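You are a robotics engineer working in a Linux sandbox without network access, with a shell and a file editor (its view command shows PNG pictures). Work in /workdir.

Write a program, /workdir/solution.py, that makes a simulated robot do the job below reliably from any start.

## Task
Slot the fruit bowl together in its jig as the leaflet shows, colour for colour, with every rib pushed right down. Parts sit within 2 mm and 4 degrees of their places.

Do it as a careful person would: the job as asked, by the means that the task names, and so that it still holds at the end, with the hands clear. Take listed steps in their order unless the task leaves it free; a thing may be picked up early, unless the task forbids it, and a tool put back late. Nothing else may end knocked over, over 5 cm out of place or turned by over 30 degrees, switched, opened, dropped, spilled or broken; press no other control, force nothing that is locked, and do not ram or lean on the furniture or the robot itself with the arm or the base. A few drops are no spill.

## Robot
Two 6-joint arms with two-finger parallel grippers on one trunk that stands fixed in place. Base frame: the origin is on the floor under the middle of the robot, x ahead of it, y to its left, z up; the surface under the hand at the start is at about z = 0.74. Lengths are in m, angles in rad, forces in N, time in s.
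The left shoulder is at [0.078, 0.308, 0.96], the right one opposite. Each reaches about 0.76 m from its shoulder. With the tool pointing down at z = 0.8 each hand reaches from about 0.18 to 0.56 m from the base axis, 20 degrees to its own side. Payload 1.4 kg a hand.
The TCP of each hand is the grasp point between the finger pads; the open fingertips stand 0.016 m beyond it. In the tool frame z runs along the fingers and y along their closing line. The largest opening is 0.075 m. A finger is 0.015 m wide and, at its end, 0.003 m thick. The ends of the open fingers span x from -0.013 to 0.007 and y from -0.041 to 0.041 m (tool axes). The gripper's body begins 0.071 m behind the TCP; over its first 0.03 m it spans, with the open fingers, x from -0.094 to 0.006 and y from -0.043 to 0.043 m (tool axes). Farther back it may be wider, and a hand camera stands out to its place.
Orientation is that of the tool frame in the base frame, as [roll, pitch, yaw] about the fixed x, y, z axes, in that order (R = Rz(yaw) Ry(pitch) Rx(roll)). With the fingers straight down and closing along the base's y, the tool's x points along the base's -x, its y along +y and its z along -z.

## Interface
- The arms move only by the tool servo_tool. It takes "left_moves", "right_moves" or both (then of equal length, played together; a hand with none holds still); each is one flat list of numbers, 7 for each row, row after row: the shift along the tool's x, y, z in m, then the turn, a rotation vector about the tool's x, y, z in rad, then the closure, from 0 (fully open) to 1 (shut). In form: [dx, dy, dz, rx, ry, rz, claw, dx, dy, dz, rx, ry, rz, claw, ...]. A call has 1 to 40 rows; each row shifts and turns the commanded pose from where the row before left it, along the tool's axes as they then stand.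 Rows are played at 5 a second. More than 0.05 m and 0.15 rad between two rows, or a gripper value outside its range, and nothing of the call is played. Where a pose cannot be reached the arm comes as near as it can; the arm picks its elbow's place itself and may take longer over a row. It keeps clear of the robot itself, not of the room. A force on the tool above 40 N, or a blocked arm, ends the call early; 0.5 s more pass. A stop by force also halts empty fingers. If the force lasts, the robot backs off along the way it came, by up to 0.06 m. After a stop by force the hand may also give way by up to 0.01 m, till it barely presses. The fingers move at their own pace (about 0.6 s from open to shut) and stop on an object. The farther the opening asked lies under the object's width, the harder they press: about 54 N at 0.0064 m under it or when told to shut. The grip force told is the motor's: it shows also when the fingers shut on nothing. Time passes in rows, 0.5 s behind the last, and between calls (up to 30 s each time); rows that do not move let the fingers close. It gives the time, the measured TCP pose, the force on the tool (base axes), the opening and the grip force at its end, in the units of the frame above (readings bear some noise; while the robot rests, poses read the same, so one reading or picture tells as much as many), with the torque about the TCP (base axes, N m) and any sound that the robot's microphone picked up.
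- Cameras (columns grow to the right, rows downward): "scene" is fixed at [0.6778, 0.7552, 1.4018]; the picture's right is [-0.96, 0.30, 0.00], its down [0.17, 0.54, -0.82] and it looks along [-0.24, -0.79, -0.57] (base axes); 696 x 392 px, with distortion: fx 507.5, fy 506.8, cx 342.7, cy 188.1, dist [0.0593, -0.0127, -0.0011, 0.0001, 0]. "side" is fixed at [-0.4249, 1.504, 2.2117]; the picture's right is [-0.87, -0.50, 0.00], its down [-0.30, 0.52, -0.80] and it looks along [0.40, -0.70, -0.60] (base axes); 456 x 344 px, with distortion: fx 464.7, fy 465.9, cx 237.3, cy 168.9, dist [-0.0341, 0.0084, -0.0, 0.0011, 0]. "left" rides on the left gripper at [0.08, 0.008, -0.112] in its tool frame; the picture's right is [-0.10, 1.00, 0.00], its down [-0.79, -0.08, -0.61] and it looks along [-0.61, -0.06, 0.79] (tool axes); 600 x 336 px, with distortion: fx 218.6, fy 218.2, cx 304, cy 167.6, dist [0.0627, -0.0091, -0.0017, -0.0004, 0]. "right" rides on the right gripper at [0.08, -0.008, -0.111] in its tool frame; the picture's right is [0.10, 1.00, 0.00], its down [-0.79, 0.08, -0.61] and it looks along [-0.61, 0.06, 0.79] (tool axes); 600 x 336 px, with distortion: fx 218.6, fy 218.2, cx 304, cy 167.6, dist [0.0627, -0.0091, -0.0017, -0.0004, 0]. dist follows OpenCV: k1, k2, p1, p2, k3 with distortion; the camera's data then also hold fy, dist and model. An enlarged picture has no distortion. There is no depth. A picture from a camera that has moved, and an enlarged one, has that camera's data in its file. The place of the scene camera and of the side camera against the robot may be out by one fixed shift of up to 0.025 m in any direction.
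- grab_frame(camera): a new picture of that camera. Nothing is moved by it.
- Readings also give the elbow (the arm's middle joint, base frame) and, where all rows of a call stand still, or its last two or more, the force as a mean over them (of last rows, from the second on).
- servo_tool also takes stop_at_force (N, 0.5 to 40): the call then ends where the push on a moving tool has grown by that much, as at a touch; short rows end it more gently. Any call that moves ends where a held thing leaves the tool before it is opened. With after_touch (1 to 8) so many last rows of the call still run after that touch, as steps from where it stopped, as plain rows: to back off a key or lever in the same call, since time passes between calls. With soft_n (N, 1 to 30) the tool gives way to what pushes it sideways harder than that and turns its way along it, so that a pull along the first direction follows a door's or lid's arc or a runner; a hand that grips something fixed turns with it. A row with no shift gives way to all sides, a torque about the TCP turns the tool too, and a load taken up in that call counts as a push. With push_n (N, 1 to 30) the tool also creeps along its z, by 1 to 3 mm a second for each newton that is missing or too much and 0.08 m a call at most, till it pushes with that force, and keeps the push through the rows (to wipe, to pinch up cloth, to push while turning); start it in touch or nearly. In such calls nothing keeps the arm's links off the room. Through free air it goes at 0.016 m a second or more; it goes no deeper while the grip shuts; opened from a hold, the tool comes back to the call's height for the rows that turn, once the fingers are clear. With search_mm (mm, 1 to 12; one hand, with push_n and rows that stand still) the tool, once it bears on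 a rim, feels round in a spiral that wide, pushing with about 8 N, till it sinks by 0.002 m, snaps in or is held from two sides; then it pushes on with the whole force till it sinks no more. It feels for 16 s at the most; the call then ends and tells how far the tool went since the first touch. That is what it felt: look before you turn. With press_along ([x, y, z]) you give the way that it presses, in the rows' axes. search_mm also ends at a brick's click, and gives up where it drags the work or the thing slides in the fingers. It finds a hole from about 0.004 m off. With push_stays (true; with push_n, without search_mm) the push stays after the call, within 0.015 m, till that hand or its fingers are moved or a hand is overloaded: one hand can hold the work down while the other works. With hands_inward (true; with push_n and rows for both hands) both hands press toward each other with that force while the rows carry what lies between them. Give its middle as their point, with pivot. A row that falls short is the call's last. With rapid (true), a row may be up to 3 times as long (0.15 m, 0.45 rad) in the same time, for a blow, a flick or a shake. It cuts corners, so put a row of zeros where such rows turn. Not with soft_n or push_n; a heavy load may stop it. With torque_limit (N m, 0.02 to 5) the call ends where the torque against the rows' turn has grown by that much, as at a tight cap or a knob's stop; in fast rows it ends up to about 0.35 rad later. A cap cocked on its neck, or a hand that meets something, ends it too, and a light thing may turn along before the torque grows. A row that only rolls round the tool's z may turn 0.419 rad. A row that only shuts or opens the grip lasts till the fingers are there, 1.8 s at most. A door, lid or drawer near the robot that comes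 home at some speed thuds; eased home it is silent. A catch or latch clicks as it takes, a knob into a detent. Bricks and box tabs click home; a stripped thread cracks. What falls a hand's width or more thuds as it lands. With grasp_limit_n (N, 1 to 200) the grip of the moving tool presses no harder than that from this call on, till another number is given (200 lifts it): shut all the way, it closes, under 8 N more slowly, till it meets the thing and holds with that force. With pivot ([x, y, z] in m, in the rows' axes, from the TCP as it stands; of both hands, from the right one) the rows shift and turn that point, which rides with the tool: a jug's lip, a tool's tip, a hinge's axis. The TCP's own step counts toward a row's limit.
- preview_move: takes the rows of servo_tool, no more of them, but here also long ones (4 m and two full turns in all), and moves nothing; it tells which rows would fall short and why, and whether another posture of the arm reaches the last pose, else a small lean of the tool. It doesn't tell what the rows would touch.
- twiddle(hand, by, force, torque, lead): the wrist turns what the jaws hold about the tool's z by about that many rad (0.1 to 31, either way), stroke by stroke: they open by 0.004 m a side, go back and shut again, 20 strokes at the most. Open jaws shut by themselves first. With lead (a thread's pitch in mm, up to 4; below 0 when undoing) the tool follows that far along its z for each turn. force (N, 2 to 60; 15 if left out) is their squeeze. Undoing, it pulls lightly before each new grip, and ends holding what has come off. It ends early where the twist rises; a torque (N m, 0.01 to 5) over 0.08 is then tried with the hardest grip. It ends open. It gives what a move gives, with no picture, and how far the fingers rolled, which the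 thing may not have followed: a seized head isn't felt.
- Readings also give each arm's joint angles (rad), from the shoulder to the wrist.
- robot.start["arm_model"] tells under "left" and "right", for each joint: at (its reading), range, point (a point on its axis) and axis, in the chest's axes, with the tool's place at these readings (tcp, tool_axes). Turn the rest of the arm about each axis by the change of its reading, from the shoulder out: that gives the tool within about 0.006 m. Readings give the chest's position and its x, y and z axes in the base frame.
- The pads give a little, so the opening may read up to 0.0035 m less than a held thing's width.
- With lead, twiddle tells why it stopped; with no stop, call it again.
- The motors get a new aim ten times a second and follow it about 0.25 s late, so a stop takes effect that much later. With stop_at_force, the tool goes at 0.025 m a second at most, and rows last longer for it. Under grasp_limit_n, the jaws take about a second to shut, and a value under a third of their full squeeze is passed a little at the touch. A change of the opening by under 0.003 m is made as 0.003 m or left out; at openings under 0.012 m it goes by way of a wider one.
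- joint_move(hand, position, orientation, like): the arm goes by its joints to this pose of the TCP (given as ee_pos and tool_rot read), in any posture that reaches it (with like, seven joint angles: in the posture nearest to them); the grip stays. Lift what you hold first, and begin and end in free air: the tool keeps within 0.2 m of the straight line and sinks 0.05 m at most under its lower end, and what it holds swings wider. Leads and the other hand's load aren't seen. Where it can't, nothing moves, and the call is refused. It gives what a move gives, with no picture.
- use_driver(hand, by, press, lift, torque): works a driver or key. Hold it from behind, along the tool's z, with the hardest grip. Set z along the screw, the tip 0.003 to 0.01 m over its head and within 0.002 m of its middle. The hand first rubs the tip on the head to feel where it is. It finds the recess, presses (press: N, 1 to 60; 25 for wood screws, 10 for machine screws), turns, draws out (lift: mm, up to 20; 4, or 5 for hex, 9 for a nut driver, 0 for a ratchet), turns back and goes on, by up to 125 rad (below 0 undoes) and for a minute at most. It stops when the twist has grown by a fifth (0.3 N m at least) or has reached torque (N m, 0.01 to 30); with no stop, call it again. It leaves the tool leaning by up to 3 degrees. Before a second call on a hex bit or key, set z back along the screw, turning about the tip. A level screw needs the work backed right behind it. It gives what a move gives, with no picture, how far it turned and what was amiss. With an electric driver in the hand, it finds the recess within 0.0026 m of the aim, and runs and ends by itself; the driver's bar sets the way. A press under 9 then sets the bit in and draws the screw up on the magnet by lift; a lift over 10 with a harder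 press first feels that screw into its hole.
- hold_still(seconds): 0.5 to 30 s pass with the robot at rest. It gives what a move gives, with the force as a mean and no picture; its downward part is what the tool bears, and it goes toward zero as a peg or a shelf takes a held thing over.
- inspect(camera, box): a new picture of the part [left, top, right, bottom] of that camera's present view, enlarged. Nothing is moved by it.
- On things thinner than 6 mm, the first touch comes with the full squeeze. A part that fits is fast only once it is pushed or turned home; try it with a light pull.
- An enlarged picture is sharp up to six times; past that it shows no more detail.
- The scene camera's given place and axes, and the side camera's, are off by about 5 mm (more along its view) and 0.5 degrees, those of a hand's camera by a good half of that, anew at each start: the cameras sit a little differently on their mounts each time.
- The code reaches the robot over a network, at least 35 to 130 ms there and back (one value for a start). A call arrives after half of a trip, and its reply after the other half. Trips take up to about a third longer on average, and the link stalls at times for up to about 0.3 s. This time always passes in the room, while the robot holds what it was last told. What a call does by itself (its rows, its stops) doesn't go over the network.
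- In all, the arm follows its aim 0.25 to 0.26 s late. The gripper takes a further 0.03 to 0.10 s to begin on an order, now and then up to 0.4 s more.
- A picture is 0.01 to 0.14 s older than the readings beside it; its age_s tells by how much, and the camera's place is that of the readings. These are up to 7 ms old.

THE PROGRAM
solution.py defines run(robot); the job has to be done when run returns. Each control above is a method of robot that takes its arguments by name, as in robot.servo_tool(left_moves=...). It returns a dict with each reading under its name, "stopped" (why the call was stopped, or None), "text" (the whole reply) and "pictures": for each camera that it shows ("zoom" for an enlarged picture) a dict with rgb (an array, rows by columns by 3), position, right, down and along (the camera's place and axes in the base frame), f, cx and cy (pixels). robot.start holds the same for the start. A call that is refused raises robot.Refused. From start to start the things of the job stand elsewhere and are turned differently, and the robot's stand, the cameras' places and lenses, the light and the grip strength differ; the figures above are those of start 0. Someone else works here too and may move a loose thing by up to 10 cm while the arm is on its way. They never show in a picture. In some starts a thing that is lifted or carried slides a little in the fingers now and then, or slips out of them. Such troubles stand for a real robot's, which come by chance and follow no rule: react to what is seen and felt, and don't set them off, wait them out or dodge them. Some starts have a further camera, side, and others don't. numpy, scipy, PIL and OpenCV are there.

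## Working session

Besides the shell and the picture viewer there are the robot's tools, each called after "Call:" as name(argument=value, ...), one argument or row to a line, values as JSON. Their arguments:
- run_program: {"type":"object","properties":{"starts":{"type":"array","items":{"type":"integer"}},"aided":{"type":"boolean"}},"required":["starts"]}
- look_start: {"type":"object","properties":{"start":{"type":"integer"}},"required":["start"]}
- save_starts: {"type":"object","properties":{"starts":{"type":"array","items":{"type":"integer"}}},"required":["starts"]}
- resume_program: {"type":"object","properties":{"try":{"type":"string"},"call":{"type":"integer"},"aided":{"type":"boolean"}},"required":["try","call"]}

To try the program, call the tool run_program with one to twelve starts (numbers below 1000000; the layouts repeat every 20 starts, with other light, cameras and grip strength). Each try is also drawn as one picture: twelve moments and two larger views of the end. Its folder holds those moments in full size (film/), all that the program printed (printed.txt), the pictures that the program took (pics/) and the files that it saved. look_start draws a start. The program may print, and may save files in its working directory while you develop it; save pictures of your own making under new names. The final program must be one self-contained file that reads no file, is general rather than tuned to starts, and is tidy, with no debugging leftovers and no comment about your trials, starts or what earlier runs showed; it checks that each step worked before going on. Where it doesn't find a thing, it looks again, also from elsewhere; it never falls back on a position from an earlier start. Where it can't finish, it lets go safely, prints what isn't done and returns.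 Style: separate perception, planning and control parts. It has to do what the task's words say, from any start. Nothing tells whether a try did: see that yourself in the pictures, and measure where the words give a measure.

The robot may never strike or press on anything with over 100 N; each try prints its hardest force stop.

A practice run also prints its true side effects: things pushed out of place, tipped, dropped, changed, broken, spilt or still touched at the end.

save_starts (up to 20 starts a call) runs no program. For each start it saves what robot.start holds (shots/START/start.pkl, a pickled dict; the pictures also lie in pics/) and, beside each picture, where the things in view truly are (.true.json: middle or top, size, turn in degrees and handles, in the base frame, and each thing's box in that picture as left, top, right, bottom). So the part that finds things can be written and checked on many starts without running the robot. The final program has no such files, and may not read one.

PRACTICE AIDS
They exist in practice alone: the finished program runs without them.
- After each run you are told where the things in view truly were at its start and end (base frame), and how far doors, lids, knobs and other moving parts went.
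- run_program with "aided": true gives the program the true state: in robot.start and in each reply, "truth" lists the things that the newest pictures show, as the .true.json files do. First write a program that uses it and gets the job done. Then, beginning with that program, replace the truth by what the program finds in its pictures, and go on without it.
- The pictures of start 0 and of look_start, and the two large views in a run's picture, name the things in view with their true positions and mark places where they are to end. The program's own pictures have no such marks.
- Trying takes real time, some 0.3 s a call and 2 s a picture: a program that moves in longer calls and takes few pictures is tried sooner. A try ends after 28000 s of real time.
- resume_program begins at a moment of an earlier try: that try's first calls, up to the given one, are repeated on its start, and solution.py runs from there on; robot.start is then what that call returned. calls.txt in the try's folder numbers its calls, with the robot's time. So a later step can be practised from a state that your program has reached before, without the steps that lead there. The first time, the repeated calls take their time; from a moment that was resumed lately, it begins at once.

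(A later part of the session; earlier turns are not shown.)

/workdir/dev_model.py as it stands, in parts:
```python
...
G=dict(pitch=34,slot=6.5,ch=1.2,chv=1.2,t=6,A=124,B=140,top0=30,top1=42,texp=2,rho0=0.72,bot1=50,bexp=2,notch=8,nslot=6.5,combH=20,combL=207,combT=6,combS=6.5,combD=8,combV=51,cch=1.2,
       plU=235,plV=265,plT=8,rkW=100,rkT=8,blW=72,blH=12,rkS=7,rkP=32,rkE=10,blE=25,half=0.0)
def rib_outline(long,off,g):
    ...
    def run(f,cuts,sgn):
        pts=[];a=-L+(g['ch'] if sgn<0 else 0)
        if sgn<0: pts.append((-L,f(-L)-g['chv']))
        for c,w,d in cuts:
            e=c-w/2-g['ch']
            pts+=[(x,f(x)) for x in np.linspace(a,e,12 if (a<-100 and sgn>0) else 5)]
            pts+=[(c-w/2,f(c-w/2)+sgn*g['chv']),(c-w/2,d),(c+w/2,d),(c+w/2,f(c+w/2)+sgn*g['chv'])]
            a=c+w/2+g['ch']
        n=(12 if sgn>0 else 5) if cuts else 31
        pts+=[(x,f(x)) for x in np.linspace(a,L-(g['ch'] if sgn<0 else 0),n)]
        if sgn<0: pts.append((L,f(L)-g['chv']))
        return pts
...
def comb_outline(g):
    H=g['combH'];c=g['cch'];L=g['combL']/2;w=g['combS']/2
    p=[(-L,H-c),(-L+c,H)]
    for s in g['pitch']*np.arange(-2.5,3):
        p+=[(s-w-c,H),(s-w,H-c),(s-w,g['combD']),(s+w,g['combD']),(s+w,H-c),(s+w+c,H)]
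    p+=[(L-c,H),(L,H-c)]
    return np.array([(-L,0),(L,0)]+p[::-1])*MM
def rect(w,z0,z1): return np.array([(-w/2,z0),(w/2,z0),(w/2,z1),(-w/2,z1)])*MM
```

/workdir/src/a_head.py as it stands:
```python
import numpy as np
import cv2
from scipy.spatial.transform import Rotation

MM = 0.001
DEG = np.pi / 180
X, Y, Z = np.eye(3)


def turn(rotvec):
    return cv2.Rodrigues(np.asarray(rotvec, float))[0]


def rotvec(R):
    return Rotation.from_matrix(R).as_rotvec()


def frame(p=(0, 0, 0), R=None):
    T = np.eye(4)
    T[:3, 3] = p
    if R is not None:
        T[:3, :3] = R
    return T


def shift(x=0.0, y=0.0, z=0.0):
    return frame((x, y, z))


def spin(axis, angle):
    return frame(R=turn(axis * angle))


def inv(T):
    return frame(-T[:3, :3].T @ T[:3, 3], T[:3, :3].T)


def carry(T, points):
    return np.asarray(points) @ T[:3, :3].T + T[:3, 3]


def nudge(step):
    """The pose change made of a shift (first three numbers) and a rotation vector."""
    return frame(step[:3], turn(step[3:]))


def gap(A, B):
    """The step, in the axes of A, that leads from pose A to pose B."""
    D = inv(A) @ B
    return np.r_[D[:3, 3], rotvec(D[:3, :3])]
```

View /workdir/m1.png

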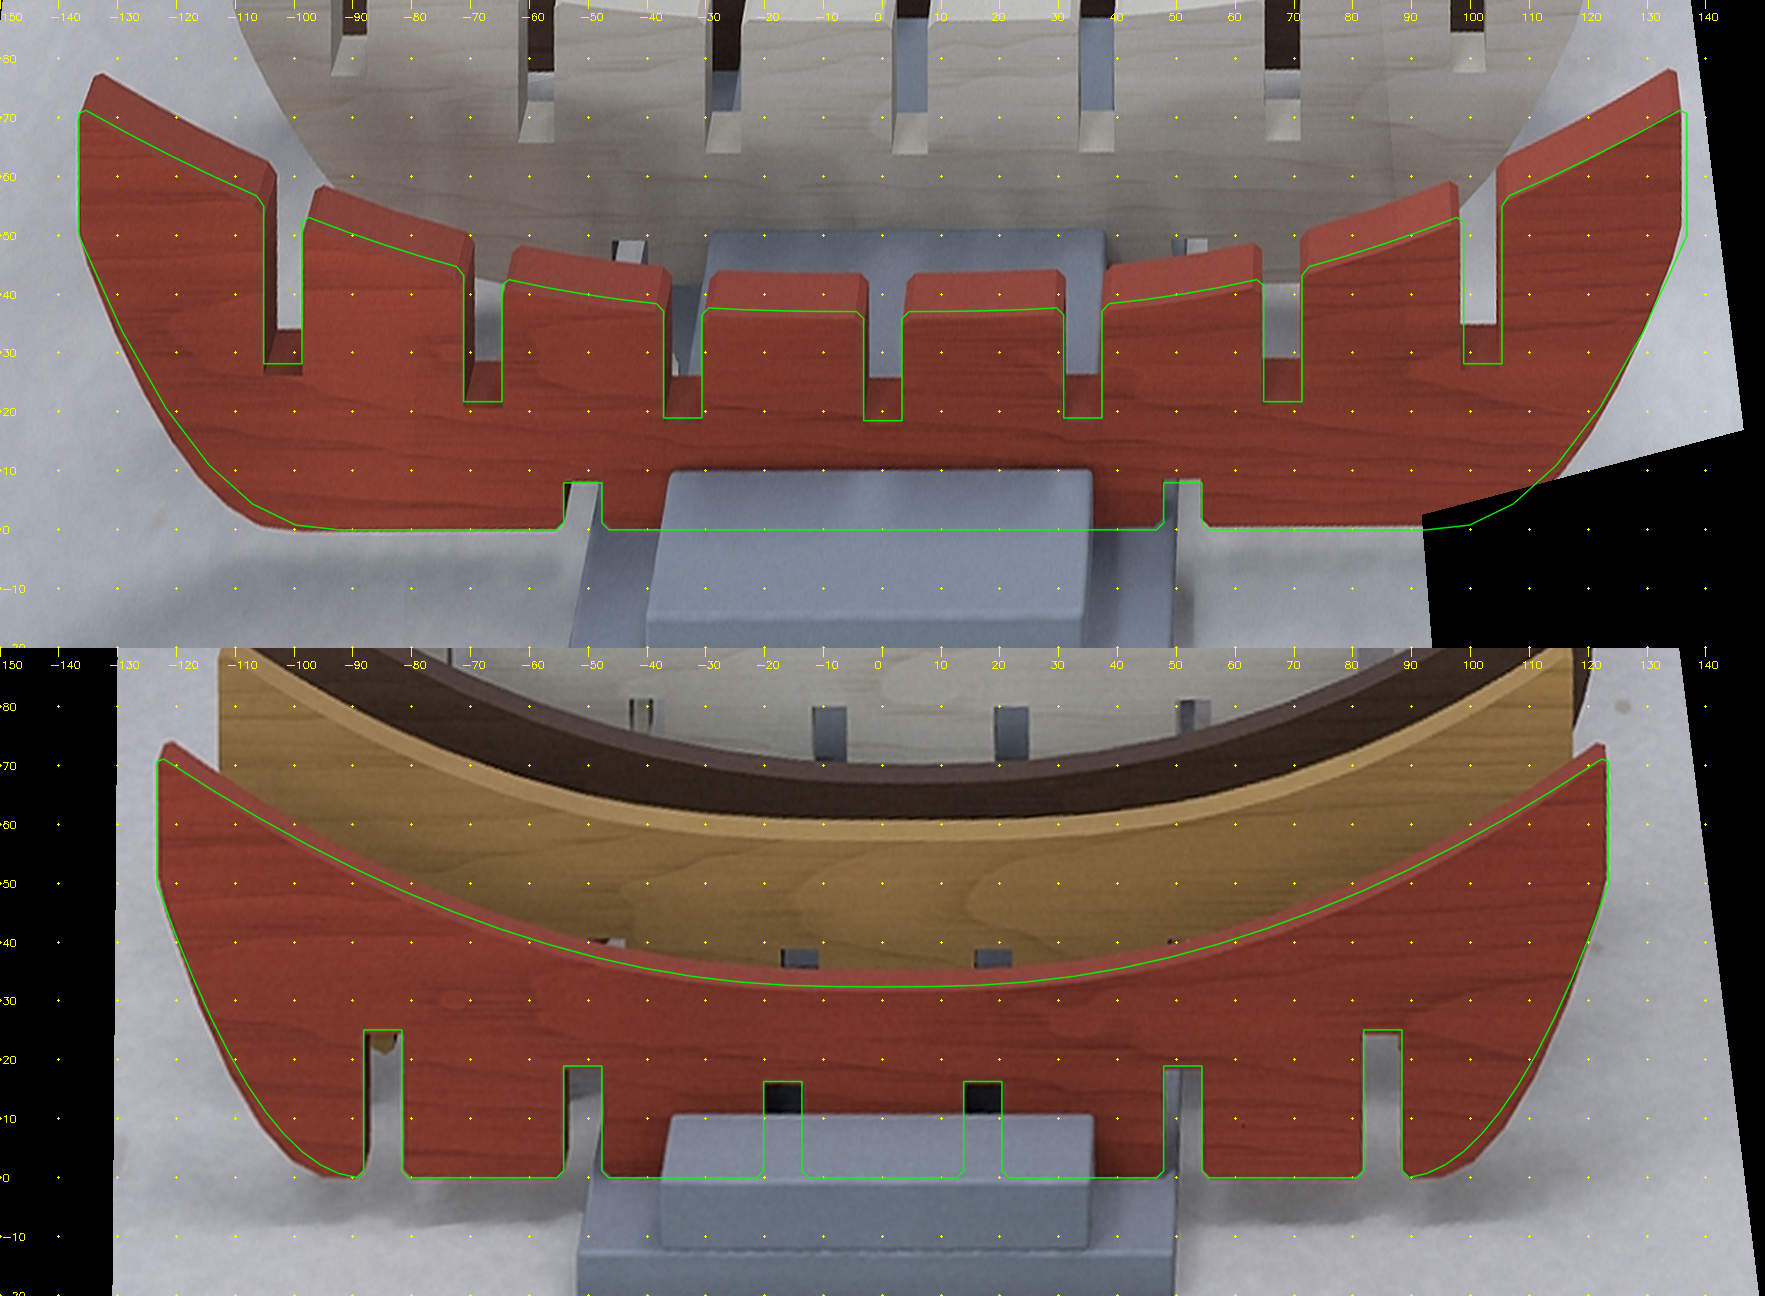

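```bash
cd /workdir; cat > src/c_fit.py <<'E'


class Solid:
    """A flat outline in x and z, drawn out along y, with points sampled on its edges."""

    def __init__(self, outline, thickness, colour, place=np.eye(4), spacing=2.5 * MM):
        n = len(outline)
        this, after = np.arange(n), (np.arange(n) + 1) % n
        front = np.c_[outline[:, 0], np.full(n, -thickness / 2), outline[:, 1]]
        self.corners = carry(place, np.r_[front, front + thickness * Y])
        run = front[after] - front
        length = np.linalg.norm(run, axis=1)
        rim = np.cross(Y, run / length[:, None])
        self.normals = np.r_[rim, [-Y, Y]] @ place[:3, :3].T
        self.faces = list(np.c_[this, after, after + n, this + n]) + [this, this + n]
        self.anchor = np.array([face[0] for face in self.faces])
        self.colour = np.asarray(colour, float)
        edges = [(i + side * n, after[i] + side * n, i, n + side) for i in this for side in (0, 1)]
        edges += [(after[i], after[i] + n, i, after[i]) for i in this if rim[i] @ rim[after[i]] < 0.9]
        rows, parts = [], []
        for edge in edges:
            size = np.linalg.norm(self.corners[edge[1]] - self.corners[edge[0]])
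            count = int(size / spacing + 0.4)
            rows += [edge] * count
            parts += [(k + 0.5) / count for k in range(count)]
        self.rows, self.parts = np.array(rows), np.array(parts)
        start, end = self.corners[self.rows[:, 0]], self.corners[self.rows[:, 1]]
        self.points = start + (end - start) * self.parts[:, None]
        self.tangents = (end - start) / np.linalg.norm(end - start, axis=1)[:, None]
        self.beside = self.rows[:, 2:]


class Body:
    """Something rigid with a pose in the jig's frame. Bodies that are not `modelled` only hide others."""

    def __init__(self, solids=(), pose=np.eye(4), modelled=True):
        self.solids, self.pose, self.modelled = list(solids), pose.copy(), modelled


class View:
    """A picture without distortion, taken by the camera `eye` (a Body)."""

    def __init__(self, picture, eye):
        self.eye = eye
        self.focal = np.array([picture["f"], picture.get("fy", picture["f"])])
        self.centre = np.array([picture["cx"], picture["cy"]])
        rgb = np.ascontiguousarray(picture["rgb"])
        if picture.get("dist") is not None:
            K = np.array([[self.focal[0], 0, self.centre[0]], [0, self.focal[1], self.centre[1]], [0, 0, 1]])
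            maps = cv2.initUndistortRectifyMap(K, np.asarray(picture["dist"], float), None, K,
                                               rgb.shape[1::-1], cv2.CV_32FC1)
            rgb = cv2.remap(rgb, *maps, cv2.INTER_CUBIC)
            self.valid = ((maps[0] > 1) & (maps[0] < rgb.shape[1] - 2) & (maps[1] > 1) & (maps[1] < rgb.shape[0] - 2))
        else:
            self.valid = np.ones(rgb.shape[:2], bool)
        self.rgb = cv2.GaussianBlur(rgb.astype(np.float32), (0, 0), 0.6)
        self.size = np.array(rgb.shape[1::-1])

    def pixels(self, points):
        return points[..., :2] / points[..., 2:] * self.focal + self.centre

    def sample(self, pixels, image=None):
        pixels = pixels.astype(np.float32)
        return cv2.remap(self.rgb if image is None else image, pixels[..., 0], pixels[..., 1],
                         cv2.INTER_LINEAR, borderMode=cv2.BORDER_REPLICATE)


NEAR = 8 * MM


def in_front(polygon):
    """The part of a polygon (camera axes) that lies before the lens."""
    if polygon[:, 2].min() >= NEAR:
        return polygon
    kept = []
    for a, b in zip(polygon, np.roll(polygon, -1, axis=0)):
        if a[2] >= NEAR:
            kept.append(a)
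        if (a[2] >= NEAR) != (b[2] >= NEAR):
            kept.append(a + (b - a) * (NEAR - a[2]) / (b[2] - a[2]))
    return np.array(kept)


class Sketch:
    """What a view would show of these bodies: the nearest face at each pixel, and each face's colour."""

    def __init__(self, view, bodies):
        self.view = view
        width, height = view.size
        self.face = np.zeros((height, width), np.int32)
        self.depth = np.full((height, width), np.inf, np.float32)
        self.drawn = []
        colours, known = [[TABLE_COLOUR]], [[True]]
        count = 1
        for body in bodies:
            for solid in body.solids:
                if self.draw(solid, inv(view.eye.pose) @ body.pose, count):
                    self.drawn.append((body, solid, count))
                    up = np.clip(solid.normals @ body.pose[2, :3], -0.3, 1)[:, None]
                    colours.append(solid.colour[0] + (solid.colour[1] - solid.colour[0]) * up)
                    known.append([body.modelled] * len(up))
                    count += len(up)
        self.colours, self.known = np.concatenate(colours), np.concatenate(known)

    def draw(self, solid, T, first):
        view = self.view
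        corners = carry(T, solid.corners)
        if corners[:, 2].max() < NEAR:
            return False
        normals = solid.normals @ T[:3, :3].T
        offsets = (normals * corners[solid.anchor]).sum(1)
        shown = [k for k in np.flatnonzero(offsets < -1e-6) if corners[solid.faces[k], 2].max() > NEAR]
        shown.sort(key=lambda k: 1 if k >= len(offsets) - 2 else -np.linalg.norm(corners[solid.faces[k]].sum(0)))
        polygons = [view.pixels(in_front(corners[solid.faces[k]])) for k in shown]
        if not polygons:
            return False
        every = np.concatenate(polygons)
        low = np.clip(np.floor(every.min(0)), 0, view.size).astype(int)
        high = np.clip(np.ceil(every.max(0)) + 1, 0, view.size).astype(int)
        if (high <= low).any():
            return False
        patch = np.full((high - low)[::-1], -1, np.int32)
        for k, polygon in zip(shown, polygons):
            cv2.fillPoly(patch, [np.round((polygon - low) * 8).astype(np.int32)], int(k), shift=3)
        v, u = np.nonzero(patch >= 0)
        k = patch[v, u]
        u, v = u + low[0], v + low[1]
        slope = (normals[k, 0] * (u - view.centre[0]) / view.focal[0]
                 + normals[k, 1] * (v - view.centre[1]) / view.focal[1] + normals[k, 2])
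        depth = np.clip(offsets[k] / np.minimum(slope, -1e-6), corners[:, 2].min(), corners[:, 2].max())
        nearer = depth < self.depth[v, u]
        u, v = u[nearer], v[nearer]
        self.depth[v, u], self.face[v, u] = depth[nearer], first + k[nearer]
        return True

    def edges(self):
        """For each drawn solid, the edge points in sight, with their normals and expected colour steps."""
        view = self.view
        for body, solid, first in self.drawn:
            if not body.modelled:
                continue
            T = inv(view.eye.pose) @ body.pose
            points = carry(T, solid.points)
            index = np.flatnonzero(points[:, 2] > 3 * NEAR)
            pixels = view.pixels(points[index])
            inside = ((pixels > 4) & (pixels < view.size - 5)).all(1)
            index, pixels = index[inside], pixels[inside]
            along = view.pixels(points[index] + MM * solid.tangents[index] @ T[:3, :3].T) - pixels
            scale = np.linalg.norm(along, axis=1) + 1e-9
            normals = along[:, ::-1] * (1, -1) / scale[:, None]
            spots = np.round(pixels + normals * np.array([-1.6, 1.6])[:, None, None]).astype(int)
            sides = self.face[spots[..., 1], spots[..., 0]]
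            steps = self.colours[sides[1]] - self.colours[sides[0]]
            own = (sides[:, :, None] == first + solid.beside[index]).any(axis=(0, 2))
            good = (own & self.known[sides].all(0) & view.valid[spots[..., 1], spots[..., 0]].all(0)
                    & (np.linalg.norm(steps, axis=1) > 14))
            if good.any():
                yield body, solid, index[good], pixels[good], normals[good], steps[good], scale[good]


class Marks:
    """The model's edge points in one view, and how much the picture looks like them across each edge."""

    def __init__(self, view, bodies, reach):
        self.view = view
        found = list(Sketch(view, bodies).edges())
        self.found = found
        self.bodies = [f[0] for f in found for _ in f[2]]
        if not found:
            return
        self.local = np.concatenate([f[1].points[f[2]] for f in found])
        self.pixels, self.normals, steps, scale = (np.concatenate([f[k] for f in found]) for k in (3, 4, 5, 6))
        self.offsets = np.arange(-reach, reach + 1)
        across = np.arange(-reach - 1, reach + 2)[None, :, None] * self.normals[:, None]
        sideways = (self.normals[:, ::-1] * (1, -1) * np.clip(0.6 * scale, 0.5, 2.5)[:, None])[:, None]
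        profile = sum(view.sample(self.pixels[:, None] + across + k * sideways) for k in (-1, 0, 1)) / 3
        slope = profile[:, 2:] - profile[:, :-2]
        contrast = np.linalg.norm(steps, axis=1)
        response = np.einsum("ijk,ik->ij", slope, steps / contrast[:, None])
        before, here, after = response[:, :-2], response[:, 1:-1], response[:, 2:]
        peak = (here > before) & (here >= after) & (here > 5)
        self.places = self.offsets[1:-1] + np.where(peak, 0.5 * (after - before) / (2 * here - before - after + 1e-6), 0)
        self.strength = peak * np.minimum(1, here / (6 + 0.15 * contrast[:, None])) ** 2
        self.weight = np.minimum(1, scale * 1.2) * np.minimum(1, contrast / 50)

    def members(self, body):
        return np.array([b is body for b in self.bodies], bool)

    def slopes(self, free):
        """How far each point moves across its edge (pixels) for a step of each free body."""
        view = self.view
        J = np.zeros((len(self.local), 6 * len(free)))
        for body in set(self.bodies):
            rows = self.members(body)
            T = inv(view.eye.pose) @ body.pose
            points = carry(T, self.local[rows])
            flat = self.normals[rows] * view.focal / points[:, 2:]
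            pull = np.c_[flat, -(flat * points[:, :2]).sum(1) / points[:, 2]]
            if view.eye in free:
                k = 6 * free.index(view.eye)
                J[rows, k:k + 6] = -np.c_[pull, np.cross(points, pull)]
            if body in free:
                k = 6 * free.index(body)
                pull = pull @ T[:3, :3]
                J[rows, k:k + 6] = np.c_[pull, np.cross(self.local[rows], pull)]
        return J

    def match(self, moved, spread):
        """The likeliest picture edge for each point once it has moved so far, and how good that is."""
        score = self.strength * np.exp(-0.5 * ((self.places - moved[:, None]) / spread) ** 2)
        best = score.argmax(1)
        rows = np.arange(len(best))
        return self.places[rows, best], score[rows, best]


class Belief:
    """What is known beforehand of a body's pose, alone or against another body (sigma: 3 in m, 3 in rad)."""

    def __init__(self, body, sigma, base=None, at=np.eye(4)):
        self.body, self.base, self.sigma, self.at = body, base, np.asarray(sigma, float), at
        self.expected = (body.pose if base is None else inv(base.pose) @ body.pose) @ at

    def error(self, body_step=np.zeros(6), base_step=np.zeros(6)):
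        pose = self.body.pose @ nudge(body_step) @ self.at
        if self.base is not None:
            pose = inv(self.base.pose @ nudge(base_step)) @ pose
        return gap(self.expected, pose) / self.sigma

    def linearised(self, free):
        error = self.error()
        J = np.zeros((6, 6 * len(free)))
        for k, step in enumerate(np.eye(6) * 1e-5):
            if self.body in free:
                J[:, 6 * free.index(self.body) + k] = (self.error(body_step=step) - error) / 1e-5
            if self.base in free:
                J[:, 6 * free.index(self.base) + k] = (self.error(base_step=step) - error) / 1e-5
        return error, J


def sigma(mm, degrees):
    return np.r_[np.broadcast_to(mm, 3) * MM, np.broadcast_to(degrees, 3) * DEG]


class Fit:
    """Moves the bodies named in the beliefs till the model's edges lie on those of the pictures."""

    def __init__(self, views, bodies, beliefs, reaches=(10, 5, 3), follow=lambda: None):
        self.free = free = list(dict.fromkeys(belief.body for belief in beliefs))
        for reach in reaches:
            follow()
            self.marks = [m for m in (Marks(view, bodies, reach) for view in views) if m.bodies]
            slopes = [m.slopes(free) for m in self.marks]
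            error, prior = (np.concatenate(part) for part in zip(*(b.linearised(free) for b in beliefs)))
            step = np.zeros(6 * len(free))
            for spread in np.geomspace(reach * 0.6, max(0.7, reach * 0.15), 8):
                H, g = prior.T @ prior, -prior.T @ error
                for m, J in zip(self.marks, slopes):
                    place, score = m.match(J @ step, spread)
                    weighted = J.T * (m.weight * score / (1 + spread) ** 2)
                    H, g = H + weighted @ J, g + weighted @ place
                step = np.linalg.solve(H, g)
            for k, body in enumerate(free):
                body.pose = body.pose @ nudge(step[6 * k:6 * k + 6])
        follow()
        self.covariance = np.linalg.inv(H)
        self.scores = [m.match(J @ step, 1.0)[1] for m, J in zip(self.marks, slopes)]

    def support(self, *bodies):
        """The share of these bodies' edges that the pictures bear out, and the weight of edge points in sight."""
        seen = total = 0.0
        for m, score in zip(self.marks, self.scores):
            rows = np.any([m.members(body) for body in bodies], axis=0)
            seen, total = seen + m.weight[rows] @ score[rows], total + m.weight[rows].sum()
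        return seen / (total + 1e-9), total

    def doubt(self, body):
        k = 6 * self.free.index(body)
        return np.sqrt(np.diag(self.covariance)[k:k + 6])
E
cat > devlib.py <<'E'
from dev_model import *
TABLE_COLOUR=np.array([195,195,200.])
COL=dict(walnut=[(55,40,32),(85,65,58)],padauk=[(135,52,40),(160,72,60)],oak=[(140,105,58),(180,145,95)],maple=[(160,153,143),(205,202,195)],
  plate=[(85,92,105),(130,140,158)],comb=[(98,106,120),(195,200,215)],rack=[(95,103,116),(135,145,162)])
exec(open('/workdir/src/c_fit.py').read())
np.set_printoptions(precision=3,suppress=True,linewidth=220)
def loadpic(f):
    c=json.load(open(f+'.json'));c['rgb']=cv2.imread(f+'.png')[:,:,::-1].copy();return c
def told(c):
    U,_,V=np.linalg.svd(np.array([c['right'],c['down'],c['along']]).T);return frame(c['position'],U@V)
def overlay(view,bodies,scale=1,reach=4):
    m=Marks(view,bodies,reach)
    im=cv2.resize(np.clip(view.rgb,0,255).astype(np.uint8)[:,:,::-1],None,fx=scale,fy=scale,interpolation=cv2.INTER_CUBIC).copy()
    if m.bodies:
        pl,sc=m.match(np.zeros(len(m.pixels)),1.0)
        for p,s in zip(m.pixels,sc):
            q=np.round((p+0.5)*scale-0.5).astype(int)
            im[max(0,q[1]-(scale>1)):q[1]+1,max(0,q[0]-(scale>1)):q[0]+1]=(0,255,0) if s>0.4 else (255,0,255)
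    return im
def sheet(ims,out,cols=3):
    h=max(i.shape[0] for i in ims);w=max(i.shape[1] for i in ims)
    M=np.zeros((h*((len(ims)+cols-1)//cols),w*cols,3),np.uint8)
    for k,i in enumerate(ims): M[(k//cols)*h:(k//cols)*h+i.shape[0],(k%cols)*w:(k%cols)*w+i.shape[1]]=i
    cv2.imwrite(out,M)
LONG=dict(walnut=17,padauk=51,maple=85);SHORT=dict(walnut=0,padauk=34,oak=68,maple=102)
def jig_solids(g):
    return [Solid(rect(g['plU'],-g['plT'],0),g['plV']*MM,COL['plate'])]+[Solid(comb_outline(g),g['combT']*MM,COL['comb'],shift(y=s*g['combV']*MM)) for s in(-1,1)]
def rack_solids(n,g):
    P=g['rkP'];L=(n-1)*P+g['rkS']+2*g['blE']
    S=[Solid(rect(g['rkW'],-g['rkT'],0),(L+2*g['rkE'])*MM,COL['rack'])]
    for k in range(n+1):
        lo=(k-n/2-0.5)*P+g['rkS']/2;hi=lo+P-g['rkS']
        if k==0: lo=hi-g['blE']
        if k==n: hi=lo+g['blE']
        S.append(Solid(rect(g['blW'],0,g['blH']),(hi-lo)*MM,COL['rack'],shift(y=(hi+lo)/2*MM)))
    return S
def rib_solid(long,wood,g):
    return [Solid(rib_outline(long,(LONG if long else SHORT)[wood],g),g['t']*MM,COL[wood])]
E
cat > t2.py <<'E'
from devlib import *
import time
G.update(rho0=0.75,blE=20,rkE=3)
JB=frame([0.532,-0.045,0.749],turn(Z*-6*DEG))
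jig=Body(jig_solids(G))
RL=Body(rack_solids(6,G),shift(y=0.265));RS=Body(rack_solids(7,G),shift(y=-0.281))
ribs=[Body(rib_solid(True,w,G),RL.pose@shift(y=(k-2.5)*0.032)) for k,w in enumerate('walnut padauk maple walnut maple padauk'.split())]
ribs+=[Body(rib_solid(False,w,G),RS.pose@shift(y=(k-3)*0.032)) for k,w in enumerate('padauk oak maple maple walnut oak padauk'.split())]
print([ (JB@r.pose)[:3,3] for r in ribs])
bodies=[jig,RL,RS]+ribs
D='runs/004_start0/pics/'
ims=[]
for f in ['000_scene','009_right','011_right','016_right','024_left','032_left']:
    c=loadpic(D+f);eye=Body(pose=inv(JB)@told(c));v=View(c,eye);p0=eye.pose.copy()
    ims.append(overlay(v,bodies))
    t=time.time()
    F=Fit([v],bodies,[Belief(eye,sigma(15,3))],(20,14,8,4,3))
    print(f,time.time()-t,F.support(jig),F.support(*ribs),gap(p0,eye.pose)/sigma(1,1))
    ims.append(overlay(v,bodies))
sheet(ims,'m1.png',2)
E
python3 t2.py
```

```text
[array([0.551, 0.139, 0.749]), array([0.555, 0.171, 0.749]), array([0.558, 0.203, 0.749]), array([0.561, 0.234, 0.749]), array([0.565, 0.266, 0.749]), array([0.568, 0.298, 0.749]), array([ 0.493, -0.42 ,  0.749]), array([ 0.496, -0.388,  0.749]), array([ 0.499, -0.356,  0.749]), array([ 0.503, -0.324,  0.749]), array([ 0.506, -0.293,  0.749]), array([ 0.509, -0.261,  0.749]), array([ 0.513, -0.229,  0.749])]
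000_scene 0.1893143653869629 (np.float64(0.807337889660902), np.float64(542.4619708723249)) (np.float64(0.7341544182353167), np.float64(1832.1290035728398)) [-11.733   2.032  -1.59   -0.452  -0.335  -0.483]
009_right 0.19202899932861328 (np.float64(0.6292005757306143), np.float64(557.2600166695336)) (np.float64(0.6620559137566758), np.float64(1532.9608284244744)) [ 3.116  0.712  0.182  1.651 -0.683  4.463]
011_right 0.18489933013916016 (np.float64(0.5036333968061881), np.float64(852.7917379081758)) (np.float64(0.7315787547033208), np.float64(1580.630192533566)) [-0.079  2.563  4.503  2.532 -1.533  3.159]
016_right 0.10837435722351074 (np.float64(0.7749994398831148), np.float64(641.1549236283944)) (np.float64(0.5190875260361776), np.float64(667.3069902537474)) [ 8.664 -1.988 -4.274  0.613 -0.781  5.005]
024_left 0.10506367683410645 (np.float64(0.8076711323652174), np.float64(742.5090096149945)) (np.float64(0.41075279232606876), np.float64(392.95639678915643)) [-9.908 -0.211 -4.573 -0.53   1.923 -0.99 ]
032_left 0.1870136260986328 (np.float64(0.4389257178991808), np.float64(630.3335882528446)) (np.float64(0.5541514162711451), np.float64(1696.4959863885165)) [-2.229  1.892 -1.806  0.271  0.417 -2.239]
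```

View /workdir/m1.png

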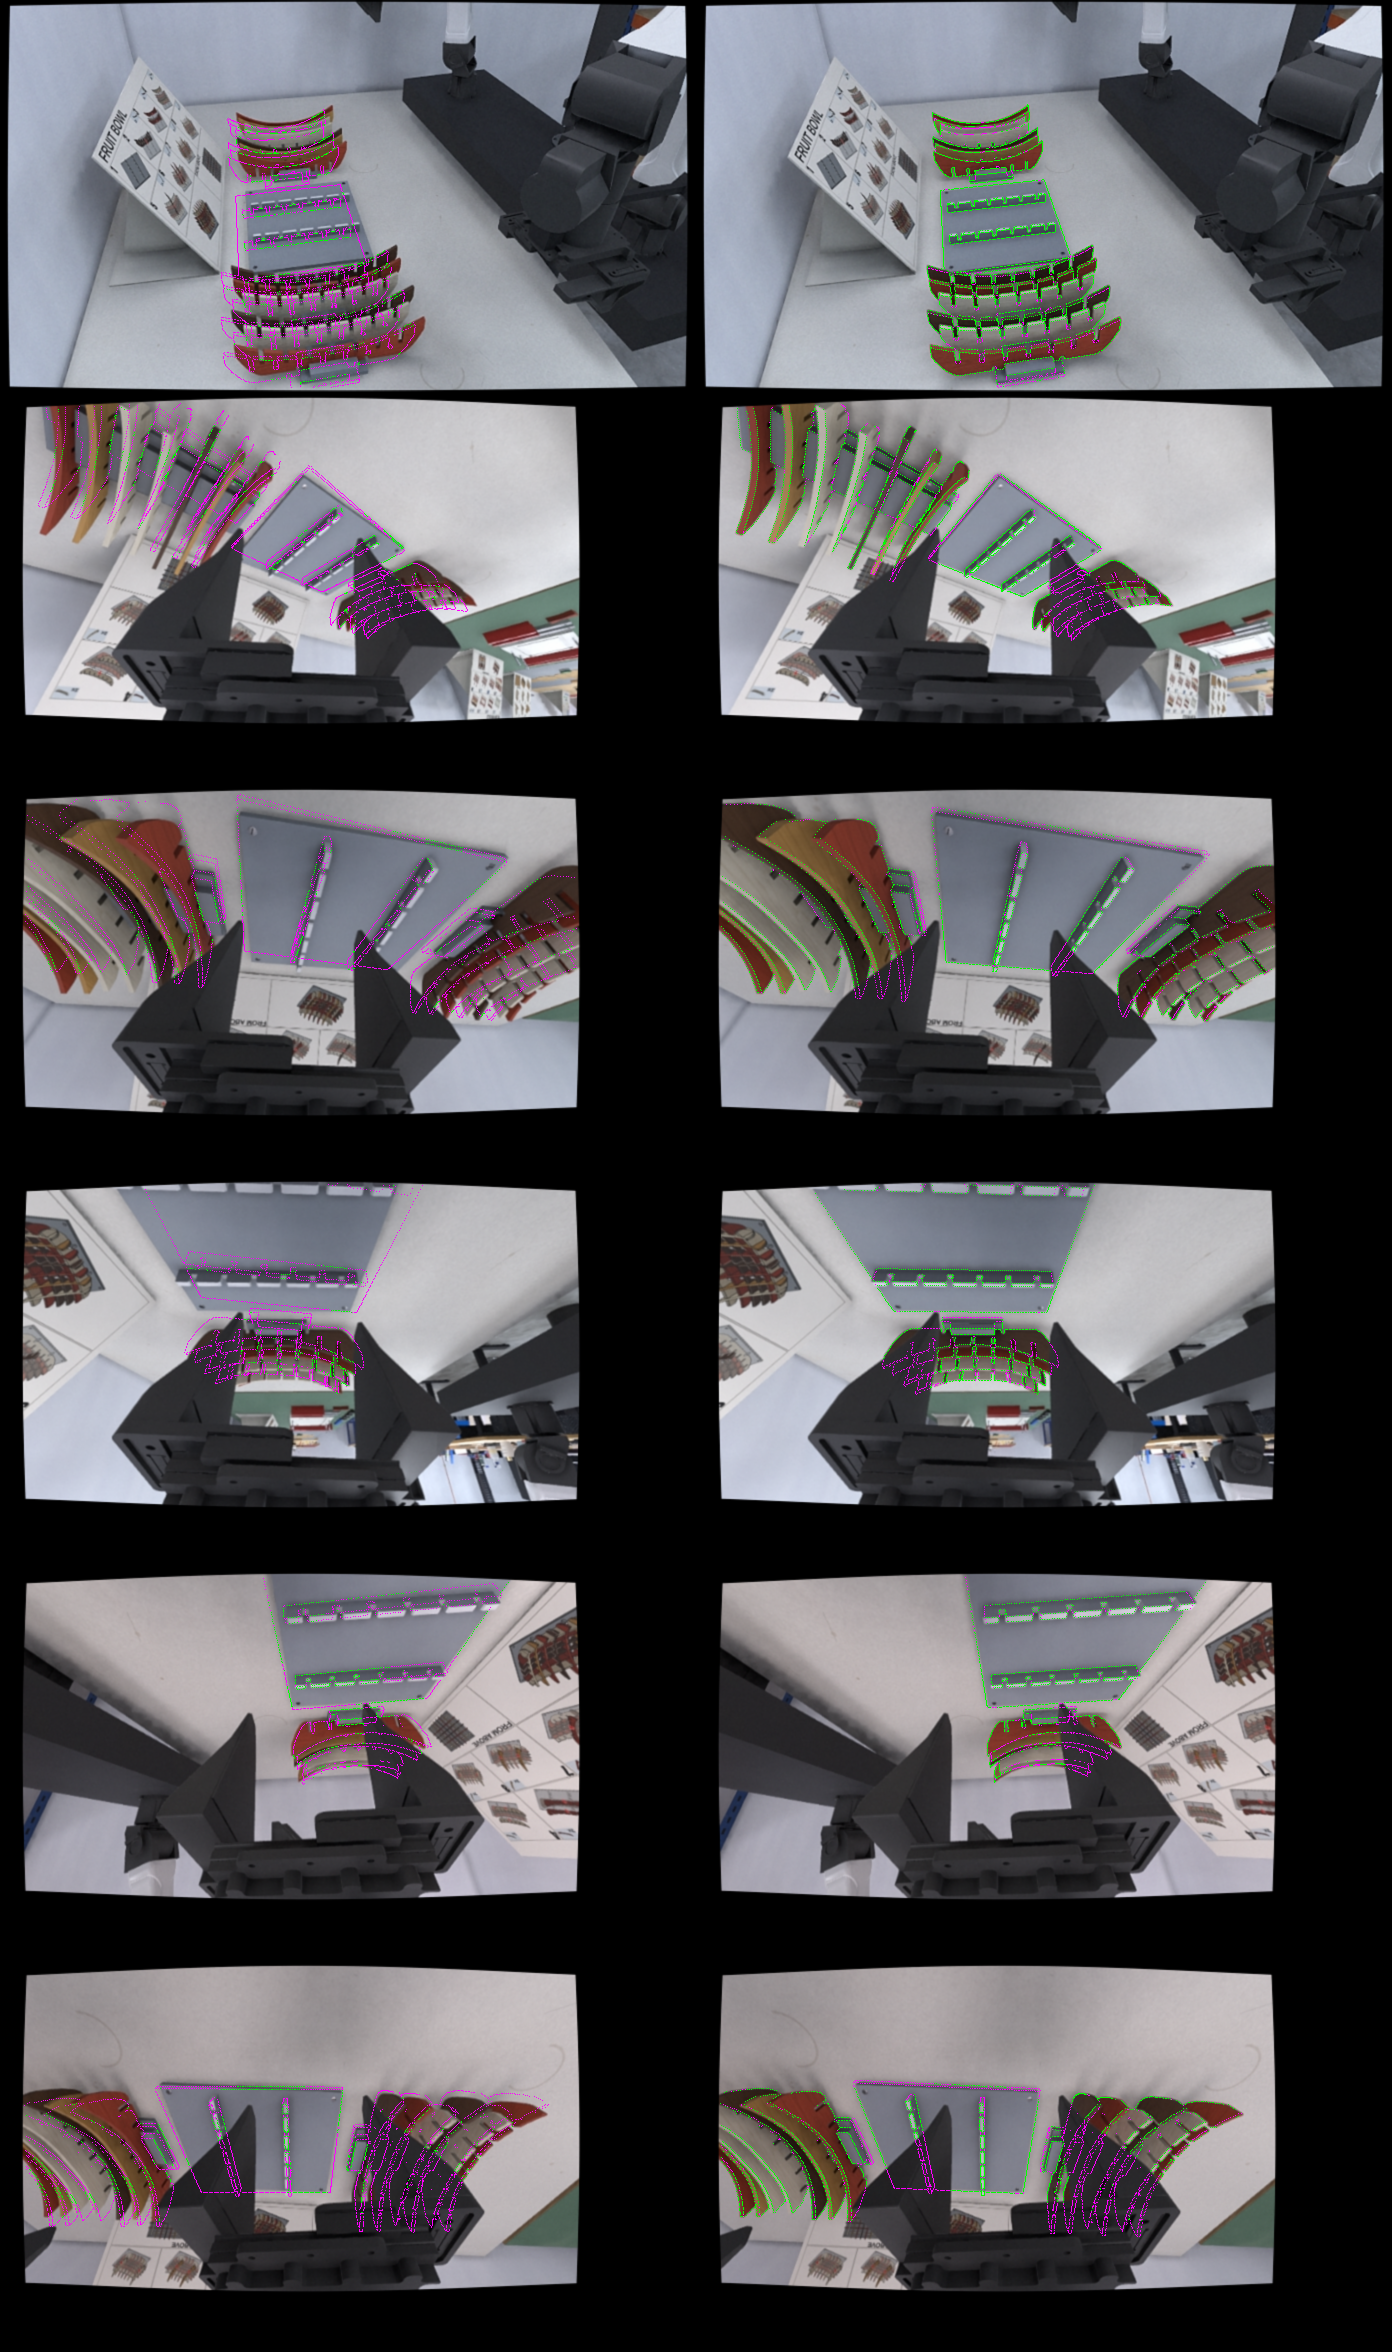

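```bash
cd /workdir; python3 - <<'E'
s=open('dev_model.py').read()
s=s.replace("pts+=[(x,f(x)) for x in np.linspace(a,e,12 if (a<-100 and sgn>0) else 5)]","pts+=[(x,f(x)) for x in np.linspace(a,e,24 if (len(pts)==0 and sgn>0) else 5)]").replace("n=(12 if sgn>0 else 5)","n=(24 if sgn>0 else 5)")
open('dev_model.py','w').write(s)
E
cat > calib.py <<'E'
from devlib import *
import glob,os,pickle
G.update(rho0=0.75,blE=20,rkE=0,plU=232,yL=265,yS=-281,xL=0,xS=0,zR=0,pxo=0,pyo=0)
if os.path.exists('G.json'): G.update(json.load(open('G.json')))
JB=frame([0.532,-0.045,0.749],turn(Z*-6*DEG))
LW='walnut padauk maple walnut maple padauk'.split();SW='padauk oak maple maple walnut oak padauk'.split()
def build(g):
    jig=Body(jig_solids(g))
    RL=Body(rack_solids(6,g),shift(g['xL']*MM,g['yL']*MM,g['zR']*MM));RS=Body(rack_solids(7,g),shift(g['xS']*MM,g['yS']*MM,g['zR']*MM))
    ribs=[Body(rib_solid(True,w,g),RL.pose@shift(y=(k-2.5)*g['rkP']*MM)) for k,w in enumerate(LW)]
    ribs+=[Body(rib_solid(False,w,g),RS.pose@shift(y=(k-3)*g['rkP']*MM)) for k,w in enumerate(SW)]
    return [jig,RL,RS]+ribs
groups={}
for D in ['runs/002_start5/pics/','runs/004_start0/pics/']+[d+'/pics/' for d in os.environ.get('MORE','').split()]:
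    for f in sorted(glob.glob(D+'*.png')):
        f=f[:-4]
        if 'side' in f or '031_' in f: continue
        c=loadpic(f);key=None
        for k in groups:
            if k[0]==D and np.abs(np.array(k[1:])-c['position']).max()<0.0006:key=k
        key=key or (D,*c['position'])
        groups.setdefault(key,[]).append((f,c))
bodies=build(G);views=[];eyes=[]
for k,L in groups.items():
    eye=Body(pose=inv(JB)@told(L[0][1]));vs=[View(c,eye) for f,c in L]
    for v,(f,c) in zip(vs,L): v.name=f;v.zoom='zoom' in f
    F=Fit(vs[:1],bodies,[Belief(eye,sigma(15,3))],(25,20,14,8,4,3))
    if F.support(*bodies)[0]<0.3: print('skip',L[0][0]);continue
    F=Fit(vs,bodies,[Belief(eye,sigma(15,3))],(8,4,3));eyes.append(eye)
    if len(vs)>1: vs=[v for v in vs if v.zoom or 'scene' not in v.name]
    views+=vs
fixed=['pitch','combV','rkP','pxo','pyo'] if os.environ.get('FIX') else ['pitch','pxo','pyo']
names=[n for n in G if n not in fixed]
for it,reach in enumerate((14,10,8,5,4,3,3)):
    bodies=build(G);alt=[build({**G,n:G[n]+(0.001 if n in('rho0','texp','bexp') else 0.02)}) for n in names]
    nE=6*len(eyes);Js=[];ms=[]
    for v in views:
        m=Marks(v,bodies,reach if v.zoom else max(3,reach//3))
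        if not m.bodies: continue
        J=m.slopes(eyes);Jg=np.zeros((len(J),len(names)))
        for j,B in enumerate(alt):
            P=[]
            for body,solid,idx,*_ in m.found:
                b=B[bodies.index(body)];s=b.solids[body.solids.index(solid)]
                a,e=s.corners[solid.rows[idx,0]],s.corners[solid.rows[idx,1]]
                P.append(carry(inv(v.eye.pose)@b.pose,a+(e-a)*solid.parts[idx,None]))
            Jg[:,j]=((v.pixels(np.concatenate(P))-m.pixels)*m.normals).sum(1)/(0.001 if names[j] in('rho0','texp','bexp') else 0.02)
        Js.append(np.c_[J,Jg,m.normals*v.zoom]);ms.append(m)
    step=np.zeros(Js[0].shape[1])
    for spread in np.geomspace(reach*0.6,max(0.8,reach*0.2),6):
        H=np.diag(np.r_[np.tile(1/sigma(10,2)**2,len(eyes)),[100 if n in('rho0','texp','bexp') else 0.3 for n in names],1,1]);g=np.zeros(len(step))
        for m,J in zip(ms,Js):
            pl,sc=m.match(J@step,spread);W=J.T*(m.weight*sc);H=H+W@J;g=g+W@pl
        step=np.linalg.solve(H,g)
    for k,e in enumerate(eyes): e.pose=e.pose@nudge(step[6*k:6*k+6])
    for j,n in enumerate(names): G[n]=float(G[n]+step[nE+j])
    print(it,step[-2:],{n:round(G[n],2) for n in names})
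json.dump(G,open('G.json','w'))
bodies=build(G)
ims=[overlay(v,bodies) for v in views if v.zoom]
sheet(ims[:12],'m1.png',3);sheet(ims[12:27],'m2.png',3)
E
time python3 calib.py
```

```text
skip runs/002_start5/pics/000_left
0 [0.377 0.614] {'slot': 6.48, 'ch': 1.29, 'chv': 1.78, 't': 6.07, 'A': 124.01, 'B': 139.95, 'top0': 30.19, 'top1': 41.97, 'texp': 2.19, 'rho0': 0.75, 'bot1': 50.22, 'bexp': 2.13, 'notch': 8.36, 'nslot': 6.58, 'combH': 20.12, 'combL': 208.06, 'combT': 6.12, 'combS': 6.58, 'combD': 8.19, 'combV': 51.06, 'cch': 1.28, 'plU': 229.79, 'plV': 259.7, 'plT': 8.33, 'rkW': 99.85, 'rkT': 8.39, 'blW': 71.85, 'blH': 11.78, 'rkS': 8.39, 'rkP': 32.0, 'rkE': -0.06, 'blE': 17.98, 'half': 0.14, 'yL': 265.0, 'yS': -280.85, 'xL': 0.02, 'xS': 0.05, 'zR': 0.13}
1 [0.354 0.579] {'slot': 6.48, 'ch': 1.4, 'chv': 1.76, 't': 6.06, 'A': 124.01, 'B': 139.99, 'top0': 30.13, 'top1': 42.07, 'texp': 2.2, 'rho0': 0.75, 'bot1': 50.46, 'bexp': 2.16, 'notch': 8.34, 'nslot': 6.46, 'combH': 20.13, 'combL': 208.04, 'combT': 6.1, 'combS': 6.59, 'combD': 8.17, 'combV': 51.05, 'cch': 1.32, 'plU': 229.81, 'plV': 259.69, 'plT': 8.3, 'rkW': 99.85, 'rkT': 8.41, 'blW': 71.79, 'blH': 11.71, 'rkS': 8.36, 'rkP': 32.0, 'rkE': 0.0, 'blE': 17.93, 'half': 0.16, 'yL': 264.98, 'yS': -280.88, 'xL': 0.0, 'xS': 0.02, 'zR': 0.14}
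2 [0.316 0.553] {'slot': 6.48, 'ch': 1.42, 'chv': 1.75, 't': 6.06, 'A': 124.02, 'B': 139.99, 'top0': 30.12, 'top1': 42.06, 'texp': 2.2, 'rho0': 0.75, 'bot1': 50.48, 'bexp': 2.16, 'notch': 8.34, 'nslot': 6.48, 'combH': 20.14, 'combL': 208.02, 'combT': 6.09, 'combS': 6.58, 'combD': 8.18, 'combV': 51.05, 'cch': 1.36, 'plU': 229.83, 'plV': 259.7, 'plT': 8.3, 'rkW': 99.83, 'rkT': 8.42, 'blW': 71.78, 'blH': 11.71, 'rkS': 8.37, 'rkP': 32.01, 'rkE': -0.0, 'blE': 17.93, 'half': 0.17, 'yL': 264.99, 'yS': -280.9, 'xL': 0.0, 'xS': 0.0, 'zR': 0.15}
3 [0.253 0.498] {'slot': 6.5, 'ch': 1.43, 'chv': 1.73, 't': 6.06, 'A': 124.02, 'B': 139.99, 'top0': 30.1, 'top1': 42.05, 'texp': 2.2, 'rho0': 0.75, 'bot1': 50.48, 'bexp': 2.15, 'notch': 8.33, 'nslot': 6.5, 'combH': 20.17, 'combL': 207.99, 'combT': 6.09, 'combS': 6.57, 'combD': 8.19, 'combV': 51.05, 'cch': 1.43, 'plU': 229.84, 'plV': 259.71, 'plT': 8.29, 'rkW': 99.79, 'rkT': 8.45, 'blW': 71.77, 'blH': 11.69, 'rkS': 8.39, 'rkP': 32.01, 'rkE': -0.02, 'blE': 17.92, 'half': 0.18, 'yL': 264.98, 'yS': -280.91, 'xL': -0.01, 'xS': -0.02, 'zR': 0.17}
4 [0.227 0.483] {'slot': 6.51, 'ch': 1.43, 'chv': 1.71, 't': 6.07, 'A': 124.01, 'B': 139.98, 'top0': 30.07, 'top1': 42.05, 'texp': 2.2, 'rho0': 0.75, 'bot1': 50.46, 'bexp': 2.14, 'notch': 8.32, 'nslot': 6.52, 'combH': 20.18, 'combL': 207.99, 'combT': 6.09, 'combS': 6.57, 'combD': 8.2, 'combV': 51.05, 'cch': 1.45, 'plU': 229.85, 'plV': 259.72, 'plT': 8.28, 'rkW': 99.73, 'rkT': 8.51, 'blW': 71.76, 'blH': 11.67, 'rkS': 8.4, 'rkP': 32.01, 'rkE': -0.06, 'blE': 17.91, 'half': 0.19, 'yL': 264.98, 'yS': -280.91, 'xL': -0.01, 'xS': -0.04, 'zR': 0.2}
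5 [0.222 0.483] {'slot': 6.51, 'ch': 1.44, 'chv': 1.71, 't': 6.07, 'A': 124.01, 'B': 139.98, 'top0': 30.07, 'top1': 42.04, 'texp': 2.2, 'rho0': 0.75, 'bot1': 50.45, 'bexp': 2.14, 'notch': 8.32, 'nslot': 6.52, 'combH': 20.18, 'combL': 207.99, 'combT': 6.09, 'combS': 6.56, 'combD': 8.2, 'combV': 51.05, 'cch': 1.46, 'plU': 229.85, 'plV': 259.73, 'plT': 8.28, 'rkW': 99.81, 'rkT': 8.51, 'blW': 71.76, 'blH': 11.67, 'rkS': 8.4, 'rkP': 32.01, 'rkE': -0.06, 'blE': 17.91, 'half': 0.19, 'yL': 264.99, 'yS': -280.92, 'xL': -0.01, 'xS': -0.03, 'zR': 0.2}
6 [0.222 0.481] {'slot': 6.51, 'ch': 1.43, 'chv': 1.71, 't': 6.07, 'A': 124.01, 'B': 139.98, 'top0': 30.07, 'top1': 42.05, 'texp': 2.2, 'rho0': 0.75, 'bot1': 50.45, 'bexp': 2.14, 'notch': 8.32, 'nslot': 6.53, 'combH': 20.18, 'combL': 207.99, 'combT': 6.09, 'combS': 6.56, 'combD': 8.2, 'combV': 51.05, 'cch': 1.46, 'plU': 229.85, 'plV': 259.73, 'plT': 8.28, 'rkW': 99.75, 'rkT': 8.52, 'blW': 71.76, 'blH': 11.67, 'rkS': 8.4, 'rkP': 32.01, 'rkE': -0.07, 'blE': 17.91, 'half': 0.19, 'yL': 264.99, 'yS': -280.91, 'xL': -0.01, 'xS': -0.04, 'zR': 0.2}
real	0m22.482s
user	0m23.735s
sys	0m0.432s
```

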